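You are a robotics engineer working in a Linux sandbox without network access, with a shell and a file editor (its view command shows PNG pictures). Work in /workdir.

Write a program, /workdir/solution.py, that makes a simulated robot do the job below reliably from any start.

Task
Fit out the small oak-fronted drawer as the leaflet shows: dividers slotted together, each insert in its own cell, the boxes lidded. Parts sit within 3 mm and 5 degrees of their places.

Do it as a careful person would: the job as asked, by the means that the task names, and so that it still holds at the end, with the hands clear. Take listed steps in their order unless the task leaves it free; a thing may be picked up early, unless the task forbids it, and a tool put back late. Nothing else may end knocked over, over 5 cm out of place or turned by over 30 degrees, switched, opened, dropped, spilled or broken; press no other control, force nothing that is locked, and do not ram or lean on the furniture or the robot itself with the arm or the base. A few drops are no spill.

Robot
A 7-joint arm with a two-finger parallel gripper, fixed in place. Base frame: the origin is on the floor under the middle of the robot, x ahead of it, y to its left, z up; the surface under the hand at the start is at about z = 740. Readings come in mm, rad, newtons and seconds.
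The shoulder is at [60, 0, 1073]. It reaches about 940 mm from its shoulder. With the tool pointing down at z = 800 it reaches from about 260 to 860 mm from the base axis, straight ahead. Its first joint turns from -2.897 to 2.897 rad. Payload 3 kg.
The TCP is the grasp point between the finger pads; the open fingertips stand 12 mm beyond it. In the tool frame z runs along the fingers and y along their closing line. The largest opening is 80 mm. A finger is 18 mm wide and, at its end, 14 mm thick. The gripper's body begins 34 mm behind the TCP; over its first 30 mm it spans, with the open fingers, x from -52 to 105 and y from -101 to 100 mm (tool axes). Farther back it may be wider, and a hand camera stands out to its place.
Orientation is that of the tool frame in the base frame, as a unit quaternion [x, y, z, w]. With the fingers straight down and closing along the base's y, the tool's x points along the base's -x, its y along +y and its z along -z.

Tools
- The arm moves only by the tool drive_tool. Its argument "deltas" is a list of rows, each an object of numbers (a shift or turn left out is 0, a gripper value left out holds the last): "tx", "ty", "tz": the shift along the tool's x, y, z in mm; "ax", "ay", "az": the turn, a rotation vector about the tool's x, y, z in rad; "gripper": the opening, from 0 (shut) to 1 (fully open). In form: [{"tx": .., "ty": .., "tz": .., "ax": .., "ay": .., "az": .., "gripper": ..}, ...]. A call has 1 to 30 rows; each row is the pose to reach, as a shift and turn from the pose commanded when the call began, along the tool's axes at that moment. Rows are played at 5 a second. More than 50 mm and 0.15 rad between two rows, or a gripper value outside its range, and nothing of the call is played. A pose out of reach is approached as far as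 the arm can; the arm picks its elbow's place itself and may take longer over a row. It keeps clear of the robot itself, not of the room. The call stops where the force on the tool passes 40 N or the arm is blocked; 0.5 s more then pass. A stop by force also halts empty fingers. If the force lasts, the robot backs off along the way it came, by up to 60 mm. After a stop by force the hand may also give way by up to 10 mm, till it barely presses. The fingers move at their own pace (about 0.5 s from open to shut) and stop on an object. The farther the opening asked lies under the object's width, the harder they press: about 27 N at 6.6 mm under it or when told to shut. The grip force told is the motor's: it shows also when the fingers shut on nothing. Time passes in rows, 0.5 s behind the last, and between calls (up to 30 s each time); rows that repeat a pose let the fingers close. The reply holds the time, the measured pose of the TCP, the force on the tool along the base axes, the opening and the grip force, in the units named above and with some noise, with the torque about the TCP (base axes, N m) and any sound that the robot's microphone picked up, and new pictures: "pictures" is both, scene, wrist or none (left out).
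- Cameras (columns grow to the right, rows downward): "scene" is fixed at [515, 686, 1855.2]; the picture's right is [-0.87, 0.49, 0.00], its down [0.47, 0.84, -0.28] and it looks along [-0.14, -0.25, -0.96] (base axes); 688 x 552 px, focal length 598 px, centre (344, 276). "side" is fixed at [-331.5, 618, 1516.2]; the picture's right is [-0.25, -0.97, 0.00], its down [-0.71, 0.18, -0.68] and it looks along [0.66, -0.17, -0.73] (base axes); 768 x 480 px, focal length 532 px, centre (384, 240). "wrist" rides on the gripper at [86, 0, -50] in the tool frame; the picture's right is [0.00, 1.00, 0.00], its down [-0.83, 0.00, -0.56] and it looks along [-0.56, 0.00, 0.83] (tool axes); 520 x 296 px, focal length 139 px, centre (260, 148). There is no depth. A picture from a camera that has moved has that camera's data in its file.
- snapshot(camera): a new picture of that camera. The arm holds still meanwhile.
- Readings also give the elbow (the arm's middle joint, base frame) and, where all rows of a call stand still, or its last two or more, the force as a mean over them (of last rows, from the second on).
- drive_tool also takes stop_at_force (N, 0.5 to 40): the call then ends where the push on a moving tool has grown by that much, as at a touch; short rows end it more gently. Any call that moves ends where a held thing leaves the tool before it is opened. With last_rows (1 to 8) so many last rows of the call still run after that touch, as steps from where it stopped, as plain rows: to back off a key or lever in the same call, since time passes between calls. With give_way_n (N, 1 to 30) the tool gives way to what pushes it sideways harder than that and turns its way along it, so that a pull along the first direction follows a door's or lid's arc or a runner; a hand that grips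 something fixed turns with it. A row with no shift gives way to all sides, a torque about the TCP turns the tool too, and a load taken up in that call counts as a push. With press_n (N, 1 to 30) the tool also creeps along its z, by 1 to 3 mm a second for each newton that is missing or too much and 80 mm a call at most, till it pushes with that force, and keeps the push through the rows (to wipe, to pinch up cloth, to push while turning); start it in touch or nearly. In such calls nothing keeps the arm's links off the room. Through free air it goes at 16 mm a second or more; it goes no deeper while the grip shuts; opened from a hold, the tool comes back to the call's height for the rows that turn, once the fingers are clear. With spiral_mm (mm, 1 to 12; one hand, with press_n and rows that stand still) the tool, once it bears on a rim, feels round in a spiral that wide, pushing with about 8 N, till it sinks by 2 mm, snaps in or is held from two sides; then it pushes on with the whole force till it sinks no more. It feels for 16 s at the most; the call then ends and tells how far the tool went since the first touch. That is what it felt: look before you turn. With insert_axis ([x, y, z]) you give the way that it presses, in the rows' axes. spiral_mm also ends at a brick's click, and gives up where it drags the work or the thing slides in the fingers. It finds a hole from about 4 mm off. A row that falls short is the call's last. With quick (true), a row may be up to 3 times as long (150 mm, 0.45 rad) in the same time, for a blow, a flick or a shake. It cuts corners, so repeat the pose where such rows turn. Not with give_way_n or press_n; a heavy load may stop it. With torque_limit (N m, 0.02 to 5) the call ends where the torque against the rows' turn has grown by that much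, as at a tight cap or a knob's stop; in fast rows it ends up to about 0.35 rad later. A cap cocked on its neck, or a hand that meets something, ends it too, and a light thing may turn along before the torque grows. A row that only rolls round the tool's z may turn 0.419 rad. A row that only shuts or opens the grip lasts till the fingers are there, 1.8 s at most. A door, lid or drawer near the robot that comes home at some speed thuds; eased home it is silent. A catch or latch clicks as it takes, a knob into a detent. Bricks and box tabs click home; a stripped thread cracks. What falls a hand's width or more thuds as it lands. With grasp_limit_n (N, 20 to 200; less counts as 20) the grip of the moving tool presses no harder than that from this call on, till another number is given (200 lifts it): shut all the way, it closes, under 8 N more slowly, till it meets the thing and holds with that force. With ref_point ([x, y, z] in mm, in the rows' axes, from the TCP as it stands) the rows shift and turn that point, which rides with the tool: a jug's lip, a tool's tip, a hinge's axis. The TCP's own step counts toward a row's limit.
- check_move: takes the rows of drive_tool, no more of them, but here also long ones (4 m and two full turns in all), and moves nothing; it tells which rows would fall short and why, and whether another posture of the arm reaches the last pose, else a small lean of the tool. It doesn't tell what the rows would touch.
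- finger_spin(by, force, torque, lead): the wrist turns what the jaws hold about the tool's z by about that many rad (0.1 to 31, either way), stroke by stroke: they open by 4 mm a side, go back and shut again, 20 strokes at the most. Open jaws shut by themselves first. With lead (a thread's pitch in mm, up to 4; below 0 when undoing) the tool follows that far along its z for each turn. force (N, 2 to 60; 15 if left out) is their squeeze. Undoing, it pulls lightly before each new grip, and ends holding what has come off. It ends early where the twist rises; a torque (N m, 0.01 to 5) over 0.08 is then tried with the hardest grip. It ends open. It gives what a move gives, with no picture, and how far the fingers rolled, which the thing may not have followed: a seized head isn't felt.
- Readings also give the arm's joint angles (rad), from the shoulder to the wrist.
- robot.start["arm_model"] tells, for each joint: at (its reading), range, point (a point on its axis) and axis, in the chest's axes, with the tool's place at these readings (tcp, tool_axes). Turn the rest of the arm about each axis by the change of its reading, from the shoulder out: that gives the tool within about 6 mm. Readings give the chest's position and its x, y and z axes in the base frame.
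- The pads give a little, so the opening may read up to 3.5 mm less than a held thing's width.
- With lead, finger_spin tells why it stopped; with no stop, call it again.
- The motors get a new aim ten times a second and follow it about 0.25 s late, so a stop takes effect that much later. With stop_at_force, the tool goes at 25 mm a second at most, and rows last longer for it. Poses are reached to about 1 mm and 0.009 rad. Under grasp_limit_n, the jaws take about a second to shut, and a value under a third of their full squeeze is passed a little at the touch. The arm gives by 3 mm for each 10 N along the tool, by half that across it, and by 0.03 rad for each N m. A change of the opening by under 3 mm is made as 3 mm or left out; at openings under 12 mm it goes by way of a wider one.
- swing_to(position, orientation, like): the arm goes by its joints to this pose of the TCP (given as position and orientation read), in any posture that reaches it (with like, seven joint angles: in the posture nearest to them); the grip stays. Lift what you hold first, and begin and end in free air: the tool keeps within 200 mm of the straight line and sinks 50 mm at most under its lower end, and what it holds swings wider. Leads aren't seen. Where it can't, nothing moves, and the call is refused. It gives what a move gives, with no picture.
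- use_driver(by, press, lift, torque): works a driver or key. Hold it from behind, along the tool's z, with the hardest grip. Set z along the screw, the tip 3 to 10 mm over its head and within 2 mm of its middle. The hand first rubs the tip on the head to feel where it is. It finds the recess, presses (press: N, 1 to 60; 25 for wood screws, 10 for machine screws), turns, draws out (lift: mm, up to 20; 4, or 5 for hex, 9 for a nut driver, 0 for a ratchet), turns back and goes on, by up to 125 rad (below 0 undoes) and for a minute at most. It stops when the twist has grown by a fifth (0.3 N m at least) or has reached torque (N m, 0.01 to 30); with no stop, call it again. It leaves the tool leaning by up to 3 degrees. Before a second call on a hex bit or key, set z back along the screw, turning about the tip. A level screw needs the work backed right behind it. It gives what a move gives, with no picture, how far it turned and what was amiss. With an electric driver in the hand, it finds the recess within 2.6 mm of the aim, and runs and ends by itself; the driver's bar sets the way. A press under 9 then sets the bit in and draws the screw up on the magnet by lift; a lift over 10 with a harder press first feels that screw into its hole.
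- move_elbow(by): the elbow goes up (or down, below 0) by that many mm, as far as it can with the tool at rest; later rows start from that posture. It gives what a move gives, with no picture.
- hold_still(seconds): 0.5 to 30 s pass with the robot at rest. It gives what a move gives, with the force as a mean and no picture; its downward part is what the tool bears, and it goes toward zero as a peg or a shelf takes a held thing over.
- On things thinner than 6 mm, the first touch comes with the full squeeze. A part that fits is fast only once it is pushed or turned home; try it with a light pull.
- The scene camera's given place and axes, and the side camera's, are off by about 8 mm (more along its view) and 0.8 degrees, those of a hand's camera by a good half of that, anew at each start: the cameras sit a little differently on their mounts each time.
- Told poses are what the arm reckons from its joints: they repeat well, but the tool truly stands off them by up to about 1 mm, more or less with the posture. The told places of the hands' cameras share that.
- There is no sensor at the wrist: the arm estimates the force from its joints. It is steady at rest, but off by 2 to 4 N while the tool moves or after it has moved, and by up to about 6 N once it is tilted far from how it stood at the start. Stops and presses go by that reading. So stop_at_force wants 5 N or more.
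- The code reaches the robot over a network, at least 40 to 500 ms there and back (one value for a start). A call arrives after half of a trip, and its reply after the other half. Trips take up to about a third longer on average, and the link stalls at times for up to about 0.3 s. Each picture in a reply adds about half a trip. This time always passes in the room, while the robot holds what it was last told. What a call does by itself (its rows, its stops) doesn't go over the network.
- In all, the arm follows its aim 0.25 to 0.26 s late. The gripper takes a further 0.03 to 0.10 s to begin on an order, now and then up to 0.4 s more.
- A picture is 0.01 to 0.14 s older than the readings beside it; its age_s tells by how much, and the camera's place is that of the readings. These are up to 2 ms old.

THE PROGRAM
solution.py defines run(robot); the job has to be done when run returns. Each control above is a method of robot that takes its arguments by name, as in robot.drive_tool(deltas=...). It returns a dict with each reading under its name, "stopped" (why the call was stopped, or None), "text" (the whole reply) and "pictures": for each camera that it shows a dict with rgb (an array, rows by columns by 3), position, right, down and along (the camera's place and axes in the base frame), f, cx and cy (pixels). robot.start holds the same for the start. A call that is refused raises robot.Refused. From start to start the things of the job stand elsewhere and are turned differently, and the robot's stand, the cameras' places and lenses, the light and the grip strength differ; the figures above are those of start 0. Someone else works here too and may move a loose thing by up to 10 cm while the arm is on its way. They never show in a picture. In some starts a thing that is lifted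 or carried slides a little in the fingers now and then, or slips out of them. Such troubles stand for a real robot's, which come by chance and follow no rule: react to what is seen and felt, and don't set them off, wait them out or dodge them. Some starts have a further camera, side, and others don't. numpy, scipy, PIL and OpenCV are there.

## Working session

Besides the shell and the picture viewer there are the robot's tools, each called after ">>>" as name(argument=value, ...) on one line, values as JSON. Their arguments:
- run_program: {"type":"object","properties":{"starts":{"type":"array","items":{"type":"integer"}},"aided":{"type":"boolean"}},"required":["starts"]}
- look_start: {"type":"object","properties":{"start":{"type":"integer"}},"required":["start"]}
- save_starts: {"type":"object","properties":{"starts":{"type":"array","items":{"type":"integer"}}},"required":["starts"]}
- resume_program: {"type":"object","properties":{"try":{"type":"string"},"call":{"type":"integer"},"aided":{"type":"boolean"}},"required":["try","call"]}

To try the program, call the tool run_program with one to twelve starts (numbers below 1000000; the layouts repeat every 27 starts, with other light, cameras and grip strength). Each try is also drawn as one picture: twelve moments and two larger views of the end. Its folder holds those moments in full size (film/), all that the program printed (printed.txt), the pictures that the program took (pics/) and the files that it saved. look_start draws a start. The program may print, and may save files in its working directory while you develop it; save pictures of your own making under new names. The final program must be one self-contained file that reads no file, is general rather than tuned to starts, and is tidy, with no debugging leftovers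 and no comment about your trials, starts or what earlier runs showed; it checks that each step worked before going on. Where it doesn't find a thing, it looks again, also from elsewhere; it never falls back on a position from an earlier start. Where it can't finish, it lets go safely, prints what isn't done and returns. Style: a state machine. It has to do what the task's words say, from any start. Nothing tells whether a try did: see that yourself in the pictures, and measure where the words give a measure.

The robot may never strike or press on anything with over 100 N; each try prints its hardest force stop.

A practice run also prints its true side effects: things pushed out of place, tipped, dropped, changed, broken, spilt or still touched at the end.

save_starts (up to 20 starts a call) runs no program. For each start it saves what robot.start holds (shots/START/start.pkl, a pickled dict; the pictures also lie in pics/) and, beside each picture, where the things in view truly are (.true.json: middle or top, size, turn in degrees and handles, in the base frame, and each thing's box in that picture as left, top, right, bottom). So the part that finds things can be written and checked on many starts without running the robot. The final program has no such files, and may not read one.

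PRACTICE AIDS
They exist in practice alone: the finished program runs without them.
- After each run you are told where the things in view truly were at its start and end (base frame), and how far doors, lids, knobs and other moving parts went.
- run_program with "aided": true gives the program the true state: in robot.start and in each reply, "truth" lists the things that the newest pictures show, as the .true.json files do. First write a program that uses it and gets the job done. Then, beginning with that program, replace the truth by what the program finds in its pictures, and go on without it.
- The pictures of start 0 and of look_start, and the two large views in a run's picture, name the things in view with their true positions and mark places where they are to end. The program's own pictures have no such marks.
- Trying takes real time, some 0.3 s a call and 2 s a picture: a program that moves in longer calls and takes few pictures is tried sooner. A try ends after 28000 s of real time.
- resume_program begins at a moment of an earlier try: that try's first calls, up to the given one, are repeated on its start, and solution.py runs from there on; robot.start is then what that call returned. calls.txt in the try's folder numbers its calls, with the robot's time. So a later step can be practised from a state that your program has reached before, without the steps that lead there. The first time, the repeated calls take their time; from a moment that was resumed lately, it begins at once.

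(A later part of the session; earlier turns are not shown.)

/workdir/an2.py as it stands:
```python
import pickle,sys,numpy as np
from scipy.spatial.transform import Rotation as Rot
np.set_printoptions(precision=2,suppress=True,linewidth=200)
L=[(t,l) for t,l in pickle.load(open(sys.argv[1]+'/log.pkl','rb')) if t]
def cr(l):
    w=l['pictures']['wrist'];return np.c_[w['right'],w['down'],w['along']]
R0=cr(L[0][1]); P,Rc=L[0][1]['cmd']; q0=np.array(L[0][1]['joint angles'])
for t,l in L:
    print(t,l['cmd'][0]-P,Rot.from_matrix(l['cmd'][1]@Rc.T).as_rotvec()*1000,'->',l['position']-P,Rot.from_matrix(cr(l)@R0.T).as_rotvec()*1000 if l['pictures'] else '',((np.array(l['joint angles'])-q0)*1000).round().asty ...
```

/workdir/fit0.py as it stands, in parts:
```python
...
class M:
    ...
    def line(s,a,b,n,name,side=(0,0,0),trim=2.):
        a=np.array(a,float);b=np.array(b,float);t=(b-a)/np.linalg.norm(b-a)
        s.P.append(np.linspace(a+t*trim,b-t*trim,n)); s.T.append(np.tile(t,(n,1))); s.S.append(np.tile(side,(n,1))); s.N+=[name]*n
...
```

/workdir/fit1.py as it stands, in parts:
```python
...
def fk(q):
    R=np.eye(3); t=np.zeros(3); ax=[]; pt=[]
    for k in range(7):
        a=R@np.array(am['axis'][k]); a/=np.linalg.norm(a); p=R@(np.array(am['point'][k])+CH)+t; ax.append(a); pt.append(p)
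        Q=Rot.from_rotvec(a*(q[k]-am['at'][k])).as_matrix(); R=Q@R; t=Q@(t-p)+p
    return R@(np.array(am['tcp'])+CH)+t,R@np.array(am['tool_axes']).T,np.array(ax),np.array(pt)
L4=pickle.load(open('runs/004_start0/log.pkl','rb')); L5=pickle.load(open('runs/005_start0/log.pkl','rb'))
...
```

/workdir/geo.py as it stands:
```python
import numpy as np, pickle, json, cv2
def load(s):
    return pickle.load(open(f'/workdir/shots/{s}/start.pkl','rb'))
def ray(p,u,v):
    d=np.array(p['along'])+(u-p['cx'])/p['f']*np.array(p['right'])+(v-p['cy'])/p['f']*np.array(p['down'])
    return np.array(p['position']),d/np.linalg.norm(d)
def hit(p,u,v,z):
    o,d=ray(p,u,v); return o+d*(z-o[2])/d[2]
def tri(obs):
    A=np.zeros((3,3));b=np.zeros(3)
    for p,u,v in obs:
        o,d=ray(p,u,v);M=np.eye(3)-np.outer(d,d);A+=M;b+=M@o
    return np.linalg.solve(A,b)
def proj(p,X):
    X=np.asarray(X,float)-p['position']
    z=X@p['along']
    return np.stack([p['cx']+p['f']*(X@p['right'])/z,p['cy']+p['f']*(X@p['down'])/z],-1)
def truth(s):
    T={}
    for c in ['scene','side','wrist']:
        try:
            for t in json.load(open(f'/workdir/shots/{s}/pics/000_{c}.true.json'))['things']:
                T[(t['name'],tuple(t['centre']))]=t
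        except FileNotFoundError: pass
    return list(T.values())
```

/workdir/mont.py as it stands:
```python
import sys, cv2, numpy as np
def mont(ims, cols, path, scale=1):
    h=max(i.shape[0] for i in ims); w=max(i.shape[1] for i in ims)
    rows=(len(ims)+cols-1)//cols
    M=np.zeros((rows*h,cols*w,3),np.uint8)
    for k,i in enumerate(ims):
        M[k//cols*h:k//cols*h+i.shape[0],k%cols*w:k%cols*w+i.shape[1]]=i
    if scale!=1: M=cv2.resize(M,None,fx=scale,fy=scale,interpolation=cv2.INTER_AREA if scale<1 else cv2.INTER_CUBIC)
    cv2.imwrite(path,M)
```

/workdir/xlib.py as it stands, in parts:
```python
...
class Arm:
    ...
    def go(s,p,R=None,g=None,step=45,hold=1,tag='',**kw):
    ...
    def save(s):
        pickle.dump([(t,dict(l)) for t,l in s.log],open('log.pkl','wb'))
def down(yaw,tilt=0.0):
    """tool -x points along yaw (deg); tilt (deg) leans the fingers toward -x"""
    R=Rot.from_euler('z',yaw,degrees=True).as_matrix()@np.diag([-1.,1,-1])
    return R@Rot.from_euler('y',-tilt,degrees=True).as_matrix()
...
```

```bash
cd /workdir; python3 an2.py $(ls -d runs/*_start0 | tail -1) | sed 's/  */ /g'
```

```text
0 [0. 0. 0.] [0. 0. 0.] -> [0.1 0.3 0.2] [-0. 0. -0.] [0 0 0 0 0 0 0]
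yaw [0. 0. 0.] [0. 0. 2.] -> [0.2 0.3 0.3] [ 0.22 -0.1 -0.15] [0 0 0 0 0 0 0]
yaw [0. 0. 0.] [0. 0. 4.] -> [0.2 0.3 0.3] [ 0.22 -0.13 -0.11] [0 0 0 0 0 0 0]
yaw [0. 0. 0.] [0. 0. 6.] -> [0.2 0.3 0.3] [ 0.14 -0.1 -0.15] [0 0 0 0 0 0 0]
yaw [0. 0. 0.] [0. 0. 8.] -> [0.2 0.3 0.3] [0.13 0.1 8.32] [-1 0 1 0 -2 2 -7]
yaw [0. 0. 0.] [ 0. 0. 10.] -> [0.2 0.3 0.3] [0.17 0.02 8.42] [-1 0 1 0 -2 2 -7]
yaw [0. 0. 0.] [ 0. 0. 12.] -> [0.2 0.3 0.3] [0.13 0.11 8.44] [-1 0 1 0 -2 2 -7]
yaw [0. 0. 0.] [ 0. 0. 14.] -> [0.2 0.3 0.3] [0.13 0.14 8.4 ] [-1 0 1 0 -2 2 -7]
yaw [0. 0. 0.] [ 0. 0. 16.] -> [0.2 0.3 0.3] [-0.11 0.1 17.28] [ -1 0 3 0 -2 2 -16]
yaw [0. 0. 0.] [ 0. 0. 18.] -> [0.2 0.3 0.3] [-0.07 0.09 17.16] [ -1 0 1 0 -2 2 -16]
yaw [0. 0. 0.] [ 0. 0. 20.] -> [0.2 0.3 0.3] [-0.07 0.13 17.19] [ -1 0 1 0 -2 2 -16]
yaw [0. 0. 0.] [ 0. 0. 18.] -> [0.2 0.3 0.3] [-0.07 0.13 17.19] [ -1 0 1 0 -2 2 -16]
yaw [0. 0. 0.] [ 0. 0. 16.] -> [0.2 0.3 0.3] [-0.11 0.09 17.16] [ -1 0 1 0 -2 2 -16]
yaw [0. 0. 0.] [ 0. 0. 14.] -> [0.2 0.3 0.3] [-0.11 0.09 17.16] [ -1 0 1 0 -2 2 -16]
yaw [0. 0. 0.] [ 0. 0. 12.] -> [0.2 0.3 0.3] [0.09 0.02 8.47] [-1 0 1 0 -2 2 -7]
yaw [0. 0. 0.] [ 0. 0. 10.] -> [0.2 0.3 0.3] [0.05 0.06 8.44] [-1 0 1 0 -2 2 -7]
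yaw [0. 0. 0.] [0. 0. 8.] -> [0.2 0.3 0.3] [0.05 0.02 8.42] [-1 0 1 0 -2 2 -7]
yaw [0. 0. 0.] [0. 0. 6.] -> [0.2 0.3 0.3] [0.05 0.02 8.42] [-1 0 1 0 -2 2 -7]
yaw [0. 0. 0.] [0. 0. 4.] -> [ 0.2 0.3 -0.1] [ 0.06 0.3 -0.24] [0 0 0 0 0 0 0]
yaw [0. 0. 0.] [0. 0. 2.] -> [0.3 0.3 0. ] [ 0.14 0.26 -0.32] [0 0 0 0 0 0 0]
yaw [0. 0. 0.] [0. 0. 0.] -> [0.3 0.3 0. ] [ 0.14 0.26 -0.32] [0 0 0 0 0 0 0]
x [0.3 0. 0. ] [0. 0. 0.] -> [0.3 0.3 0. ] [0 0 0 0 0 0 0]
x [0.6 0. 0. ] [0. 0. 0.] -> [ 0.9 -0.1 0.1] [-1 0 0 0 0 0 -2]
x [0.9 0. 0. ] [0. 0. 0.] -> [ 0.8 -0.1 0.1] [-1 0 0 0 0 0 -2]
x [1.2 0. 0. ] [0. 0. 0.] -> [ 0.8 -0.1 0.1] [-1 0 0 0 0 0 -2]
x [1.5 0. 0. ] [0. 0. 0.] -> [ 0.8 -0.1 0.1] [-1 0 0 0 0 0 -2]
x [1.8 0. 0. ] [0. 0. 0.] -> [2.3 0.3 0. ] [-1 4 0 -5 -2 2 -2]
x [2.1 0. 0. ] [0. 0. 0.] -> [2.3 0.3 0.1] [-1 4 0 -5 -2 2 -2]
x [2.4 0. 0. ] [0. 0. 0.] -> [2.3 0.3 0.1] [-1 4 0 -5 -2 2 -2]
x [2.7 0. 0. ] [0. 0. 0.] -> [2.3 0.3 0.1] [-1 4 0 -5 -2 2 -2]
x [3. 0. 0.] [0. 0. 0.] -> [ 3.3 -0.2 0.2] [-3 4 -2 -5 0 2 -3]
x [2.7 0. 0. ] [0. 0. 0.] -> [ 3.3 -0.1 0.2] [-3 4 -2 -5 0 2 -3]
x [2.4 0. 0. ] [0. 0. 0.] -> [2.2 0.3 0.3] [-1 4 0 -5 -2 2 -2]
x [2.1 0. 0. ] [0. 0. 0.] -> [2.3 0.3 0.3] [-1 4 0 -5 -2 2 -2]
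x [1.8 0. 0. ] [0. 0. 0.] -> [2.3 0.2 0.3] [-1 4 0 -5 -2 2 -2]
x [1.5 0. 0. ] [0. 0. 0.] -> [2.3 0.2 0.3] [-1 4 0 -5 -2 2 -2]
x [1.2 0. 0. ] [0. 0. 0.] -> [ 0.7 -0.2 0.3] [-1 0 0 0 -2 0 -2]
x [0.9 0. 0. ] [0. 0. 0.] -> [ 0.7 -0.2 0.2] [-1 0 0 0 0 0 -2]
x [0.6 0. 0. ] [0. 0. 0.] -> [ 0.7 -0.2 0.2] [-1 0 0 0 0 0 -2]
x [0.3 0. 0. ] [0. 0. 0.] -> [ 0.7 -0.2 0.2] [-1 0 0 0 0 0 -2]
x [0. 0. 0.] [0. 0. 0.] -> [0.2 0.4 0.1] [ 0 0 0 0 -2 0 2]
away [0. 0. 0.] [0. 0. 0.] -> [-0.5 -0.4 0.1] [ 0.06 -0.38 -0.71] [-5 -2 5 4 -4 -2 4]
away [0.25 0. 0. ] [0. 0. 1.5] -> [0. 0.1 0.1] [-1.89 1.76 2.18] [-8 2 8 -2 -6 4 2]
away [0.5 0. 0. ] [0. 0. 3.] -> [-0.1 0.2 -0.4] [-0.72 0.28 2.38] [-12 2 12 0 -9 0 4]
away [0.75 0. 0. ] [0. 0. 4.5] -> [ 0.5 0.2 -0.3] [ 0.42 -0.87 1.57] [-17 2 15 0 -11 0 5]
away [1. 0. 0.] [0. 0. 6.] -> [ 1.5 -0.1 0. ] [ 0.27 -1.34 7.19] [-22 2 21 0 -13 0 0]
away [1.25 0. 0. ] [0. 0. 7.5] -> [ 1.2 -0.3 -0.4] [-1.17 0.84 4.51] [ 18 2 -20 -2 8 2 -12]
away [1.5 0. 0. ] [0. 0. 9.] -> [ 1.4 -0.3 -0.5] [-2.55 1.57 10. ] [ 13 2 -14 -3 5 4 -16]
away [1.75 0. 0. ] [ 0. 0. 10.5] -> [ 1.7 0. -0.5] [-0.63 0.08 8.56] [ 7 2 -11 -3 3 2 -14]
up [0. 0. 0.] [0. 0. 0.] -> [0.1 0.3 0.2] [-1.22 0.64 0.4 ] [ 7 0 -7 -2 1 2 -2]
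up [0.25 0. 0. ] [0. 0. 1.5] -> [ 0.1 0.2 -0.5] [-1. 0.28 0.63] [ 4 2 -4 0 0 0 0]
up [0.5 0. 0. ] [0. 0. 3.] -> [ 0.2 0. -0.4] [-1. 0.33 0.63] [ 0 2 0 0 -2 2 0]
up [0.75 0. 0. ] [0. 0. 4.5] -> [ 0.9 -0.3 -0.6] [-1.3 0.59 0.35] [-5 2 3 -2 -4 2 0]
up [1. 0. 0.] [0. 0. 6.] -> [ 1.2 -0.4 -0.5] [-1.39 0.59 0.35] [-8 2 7 -2 -6 2 0]
up [1.25 0. 0. ] [0. 0. 7.5] -> [ 0.9 -0.2 -0.3] [-0.98 0.4 9.37] [-14 2 12 -2 -7 2 -5]
up [1.5 0. 0. ] [0. 0. 9.] -> [ 1.5 -0.7 -0.5] [-1.09 0.45 9.32] [-17 4 15 -2 -11 2 -5]
up [1.75 0. 0. ] [ 0. 0. 10.5] -> [ 1.9 0.3 -0.4] [-1.53 0.52 9.31] [-21 5 17 -5 -13 4 -3]
force [0. 0. 0.] [0. 0. 0.] -> [ 0.6 -0.3 0. ] [-0.72 0.03 0.26] [-19 2 17 0 -11 2 5]
force [0.25 0. 0. ] [0. 0. 1.5] -> [ 0.6 -0.2 0. ] [-0.72 0.01 0.3 ] [-19 2 17 0 -11 2 5]
force [0.5 0. 0. ] [0. 0. 3.] -> [ 0.6 -0.2 0. ] [-0.72 -0.04 0.3 ] [-19 2 17 0 -11 2 5]
force [0.75 0. 0. ] [0. 0. 4.5] -> [ 0.6 -0.2 0. ] [-0.64 -0.02 0.26] [-19 2 17 0 -11 2 5]
force [1. 0. 0.] [0. 0. 6.] -> [ 0.6 -0.3 0. ] [-0.72 -0.02 0.26] [-19 2 17 0 -11 2 5]
force [1.25 0. 0. ] [0. 0. 7.5] -> [1.2 0.4 0.2] [-0.78 0.06 9.2 ] [-21 4 19 -3 -13 4 -3]
force [1.5 0. 0. ] [0. 0. 9.] -> [1.3 0. 0.3] [-0.85 0.1 9.23] [-21 4 19 -3 -13 4 -3]
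force [1.75 0. 0. ] [ 0. 0. 10.5] -> [1.7 0.4 0.4] [-0.81 0.01 9.2 ] [-21 4 19 -5 -13 4 -3]
```

```bash
cd /workdir; cat xlib.py > solution.py; cat >> solution.py <<'E'
def run(robot):
    a=Arm(robot); g=np.random.default_rng(0)
    R=down(110); P=np.array([380,480,900.])
    a.go(P+[0,0,40],R); a.go(P,R,step=10,pictures='wrist',tag='0')
    for k in range(100): a.go(P+np.r_[g.uniform(-1.5,1.5,2),0],R,tag='xy',hold=0)
    for k in range(60):
        d=np.r_[g.uniform(-1.5,1.5,2),0]
        a.go(P+d+[0,0,6],R,hold=0,tag='hi'); a.go(P+d,R,tag='lo',hold=0,step=2)
    for k in range(60):
        d=np.r_[g.uniform(-1.5,1.5,2),0]
        a.go(P+d+np.r_[g.uniform(-8,8,2),0],R,hold=0); a.go(P+d,R,tag='far',hold=0)
    a.save()
E
cat > an3.py <<'E'
import pickle,sys,numpy as np,cv2
from mont import mont
np.set_printoptions(precision=2,suppress=True,linewidth=200)
L=[(t,l) for t,l in pickle.load(open(sys.argv[1]+'/log.pkl','rb')) if t]
P=L[0][1]['cmd'][0]; ims=[]
for tag in ['xy','lo','far']:
    im=np.full((500,500,3),255,np.uint8)
    C=np.array([l['cmd'][0]-P for t,l in L if t==tag]);M=np.array([l['position']-P for t,l in L if t==tag])
    for c,m in zip(C,M):
        f=lambda p:(int(250+p[0]*100),int(250-p[1]*100))
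        cv2.line(im,f(c),f(m),(200,200,200),1); cv2.circle(im,f(m),3,(0,0,255),-1)
    print(tag,(M-C).mean(0),(M-C).std(0),np.abs(M-C).max(0)); ims.append(im)
H=np.array([l['position'] for t,l in L if t=='hi']);M=np.array([l['position'] for t,l in L if t=='lo']); print((H-M).std(0))
print(len(set(tuple(l['orientation']) for t,l in L)))
mont(ims,3,'v/a.png')
E
```

```text
(no output)
```

>>> run_program(starts=[0], aided=true)

```text
start 0: the program ran to its end; ended at 379 s after 342 calls; force stops 0; side effects: none; picture: runs/009_start0/film.png
truly, at the start (base frame, mm): long divider middle [108.0, 740.0, 766.0], turned 45.0 degrees; long divider middle [197.0, 651.0, 766.0], turned 45.0 degrees; short divider middle [79.0, 770.0, 766.0], turned 45.0 degrees; short divider middle [138.0, 711.0, 766.0], turned 45.0 degrees; short divider middle [168.0, 681.0, 766.0], turned 45.0 degrees; walnut box middle [787.0, 499.0, 768.0], turned 119.0 degrees; walnut lid middle [380.0, 222.0, 754.0], turned 126.0 degrees; walnut box middle [600.0, 53.0, 768.0], turned 58.0 degrees; walnut lid middle [506.0, 100.0, 754.0], turned 52.0 degrees; walnut box middle [713.0, 213.0, 768.0], turned -29.0 degrees; walnut lid middle [665.0, 117.0, 754.0], turned 46.0 degrees; steel brush cup middle [534.0, 360.0, 783.0], turned 65.0 degrees; cherry lipstick block middle [471.0, 264.0, 774.0], turned -144.0 degrees; steel brush cup middle [702.0, 322.0, 783.0], turned 51.0 degrees; cherry lipstick block middle [613.0, 172.0, 774.0], turned -42.0 degrees; black ring stand middle [584.0, 254.0, 776.0], turned -38.0 degrees
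truly, at the end (base frame, mm): long divider middle [108.0, 740.0, 766.0], turned 45.0 degrees; long divider middle [197.0, 651.0, 766.0], turned 45.0 degrees; short divider middle [79.0, 770.0, 766.0], turned 45.0 degrees; short divider middle [138.0, 711.0, 766.0], turned 45.0 degrees; short divider middle [168.0, 681.0, 766.0], turned 45.0 degrees; walnut box middle [787.0, 499.0, 768.0], turned 119.0 degrees; walnut lid middle [380.0, 222.0, 754.0], turned 126.0 degrees; walnut box middle [600.0, 53.0, 768.0], turned 58.0 degrees; walnut lid middle [506.0, 100.0, 754.0], turned 52.0 degrees; walnut box middle [713.0, 213.0, 768.0], turned -29.0 degrees; walnut lid middle [665.0, 117.0, 754.0], turned 46.0 degrees; steel brush cup middle [534.0, 360.0, 783.0], turned 65.0 degrees; cherry lipstick block middle [471.0, 264.0, 774.0], turned -144.0 degrees; steel brush cup middle [702.0, 322.0, 783.0], turned 51.0 degrees; cherry lipstick block middle [613.0, 172.0, 774.0], turned -42.0 degrees; black ring stand middle [584.0, 254.0, 776.0], turned -38.0 degrees
```

```bash
cd /workdir; python3 an3.py $(ls -d runs/*_start0 | tail -1)
```

```text
xy [ 0.17 -0.28  0.01] [0.3  0.36 0.26] [0.82 1.06 0.7 ]
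lo [ 0.6  -0.41 -0.12] [0.22 0.3  0.27] [1.18 1.11 0.7 ]
far [ 0.66 -0.33  0.02] [0.28 0.33 0.22] [1.17 1.   0.6 ]
[0.22 0.26 0.37]
6
```

View /workdir/v/a.png

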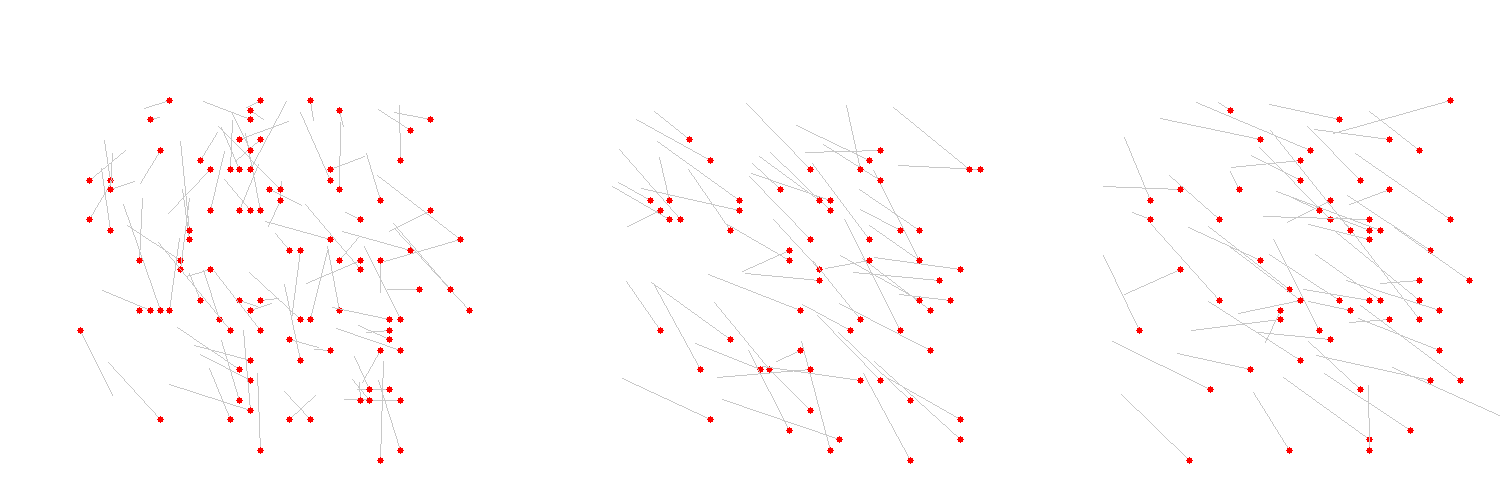

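```bash
cd /workdir; python3 -c "
import pickle,numpy as np,glob
from scipy.spatial.transform import Rotation as Rot
from mont import *
np.set_printoptions(precision=2,suppress=True,linewidth=200)
ims=[]
for f in sorted(glob.glob('runs/007*/log.pkl'))+['runs/005_start0/log.pkl']:
    L=pickle.load(open(f,'rb'));A=[]
    for t,l in L:
        if 'wrist' not in l['pictures']: continue
        w=l['pictures']['wrist'];R=np.c_[w['right'],w['down'],w['along']];Rt=Rot.from_quat(l['orientation']).as_matrix()
        A.append(np.r_[R.T@(l['position']-w['position']),Rot.from_matrix(Rt.T@R).as_rotvec()*1000])
    print(f,np.mean(A,0),np.std(A,0))
    if '007' in f and 'start0' not in f: ims+=[L[k][1]['pictures']['wrist']['rgb'][::-1,::-1,::-1] for k in (1,2,8)]
mont(ims,3,'v/a.png')
"
```

```text
runs/007_start0/log.pkl [  -0.22   42.94   90.9  -467.86 -468.43 1518.86] [0.29 0.14 0.16 0.67 0.67 0.73]
runs/007_start1/log.pkl [  -0.07   42.59   90.53 -467.88 -466.96 1519.77] [0.35 0.2  0.18 0.89 1.35 0.52]
runs/007_start10/log.pkl [  -0.21   42.9    90.72 -468.22 -467.01 1520.12] [0.22 0.34 0.19 0.8  1.06 0.6 ]
runs/007_start14/log.pkl [  -0.25   42.46   90.64 -468.42 -467.14 1520.07] [0.46 0.26 0.17 0.91 1.5  0.76]
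runs/007_start3/log.pkl [  -0.26   42.71   90.49 -467.14 -467.74 1518.74] [0.18 0.18 0.16 1.03 1.03 1.21]
runs/007_start5/log.pkl [   0.09   42.44   90.54 -468.06 -468.06 1520.6 ] [0.33 0.28 0.2  0.74 0.83 0.54]
runs/007_start8/log.pkl [  -0.02   42.45   90.64 -467.59 -469.44 1521.15] [0.32 0.22 0.14 1.52 1.15 0.83]
runs/005_start0/log.pkl [  -0.04   42.62   90.77 -468.48 -467.48 1518.82] [0.29 0.29 0.25 1.15 1.29 0.89]
```

View /workdir/v/a.png

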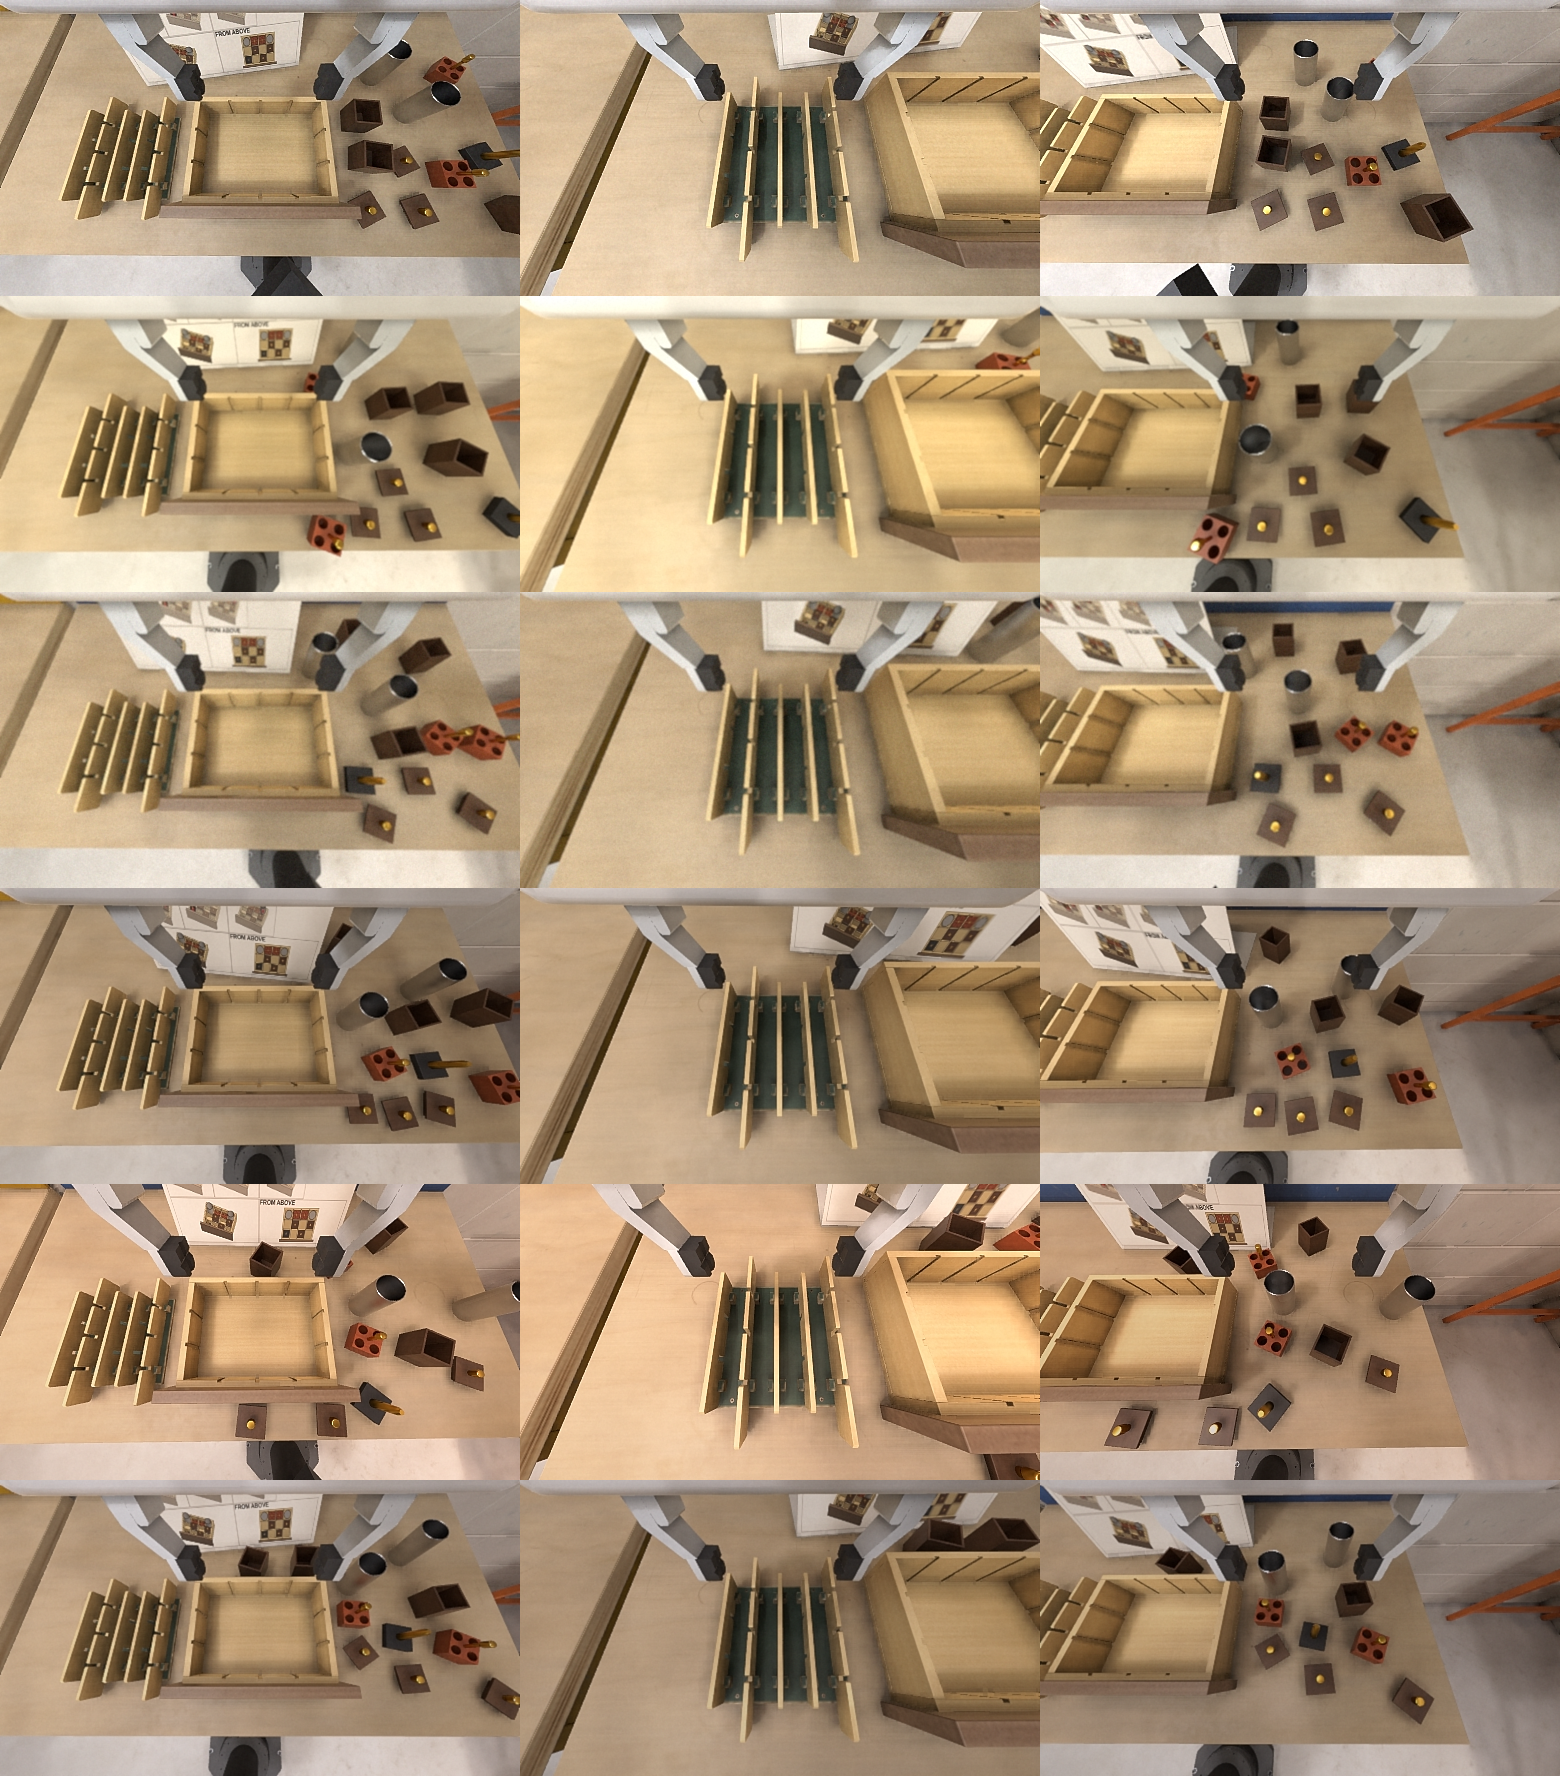

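```bash
cd /workdir; cat > an4.py <<'E'
from fit1 import *
np.set_printoptions(precision=2,suppress=True,linewidth=200)
LL=[l for t,l in L5+L4 if 'wrist' in l['pictures']]
A=[];b=[];A2=[];b2=[]
w=LL[0]['pictures']['wrist']; M0=Rot.from_quat(LL[0]['orientation']).as_matrix().T@np.c_[w['right'],w['down'],w['along']]
E=[];Pp=[]
for l in LL:
    w=l['pictures']['wrist'];R=np.c_[w['right'],w['down'],w['along']];Rt=Rot.from_quat(l['orientation']).as_matrix()
    _,_,ax,pt=fk(l['joint angles'])
    e=Rot.from_matrix(Rt.T@R@M0.T).as_rotvec()*1000; E.append(e)
    A.append(np.c_[np.eye(3),Rt.T@ax[:6].T]); b.append(e)
    p=Rt.T@(w['position']-l['position']); Pp.append(p)
    A2.append(np.c_[np.eye(3),Rt.T@np.cross(ax,w['position']-pt)[:6].T/1000]); b2.append(p)
for A_,b_ in ((A,b),(A2,b2)):
    A_=np.vstack(A_);b_=np.concatenate(b_);x=np.linalg.lstsq(A_,b_,rcond=None)[0];print(x,b_.reshape(-1,3).std(0),(A_@x-b_).reshape(-1,3).std(0))
E=np.array(E);Pp=np.array(Pp); X=np.c_[np.ones(len(E)),E]; c=np.linalg.lstsq(X,Pp,rcond=None)[0]; print(c*[[1],[1000],[1000],[1000]],(X@c-Pp).std(0))
E
python3 an4.py | tail -7
```

```text
[-0.557 -0.018 -0.154] [1.434 1.947 1.078]
[-2.11  1.17  2.02  1.52 -0.27 -0.17 -0.28 -0.37 -0.42] [1.02 1.09 0.78] [0.87 0.86 0.8 ]
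[ 86.27   0.04 -51.08  -0.48  -0.13   0.21   0.16  -0.46   1.17] [0.33 0.3  0.19] [0.26 0.25 0.2 ]
[[  86.67   -0.02  -51.01]
 [  98.26   79.81    0.41]
 [-115.36   71.05  -65.8 ]
 [  15.01   68.18   -4.48]] [0.28 0.27 0.17]
```

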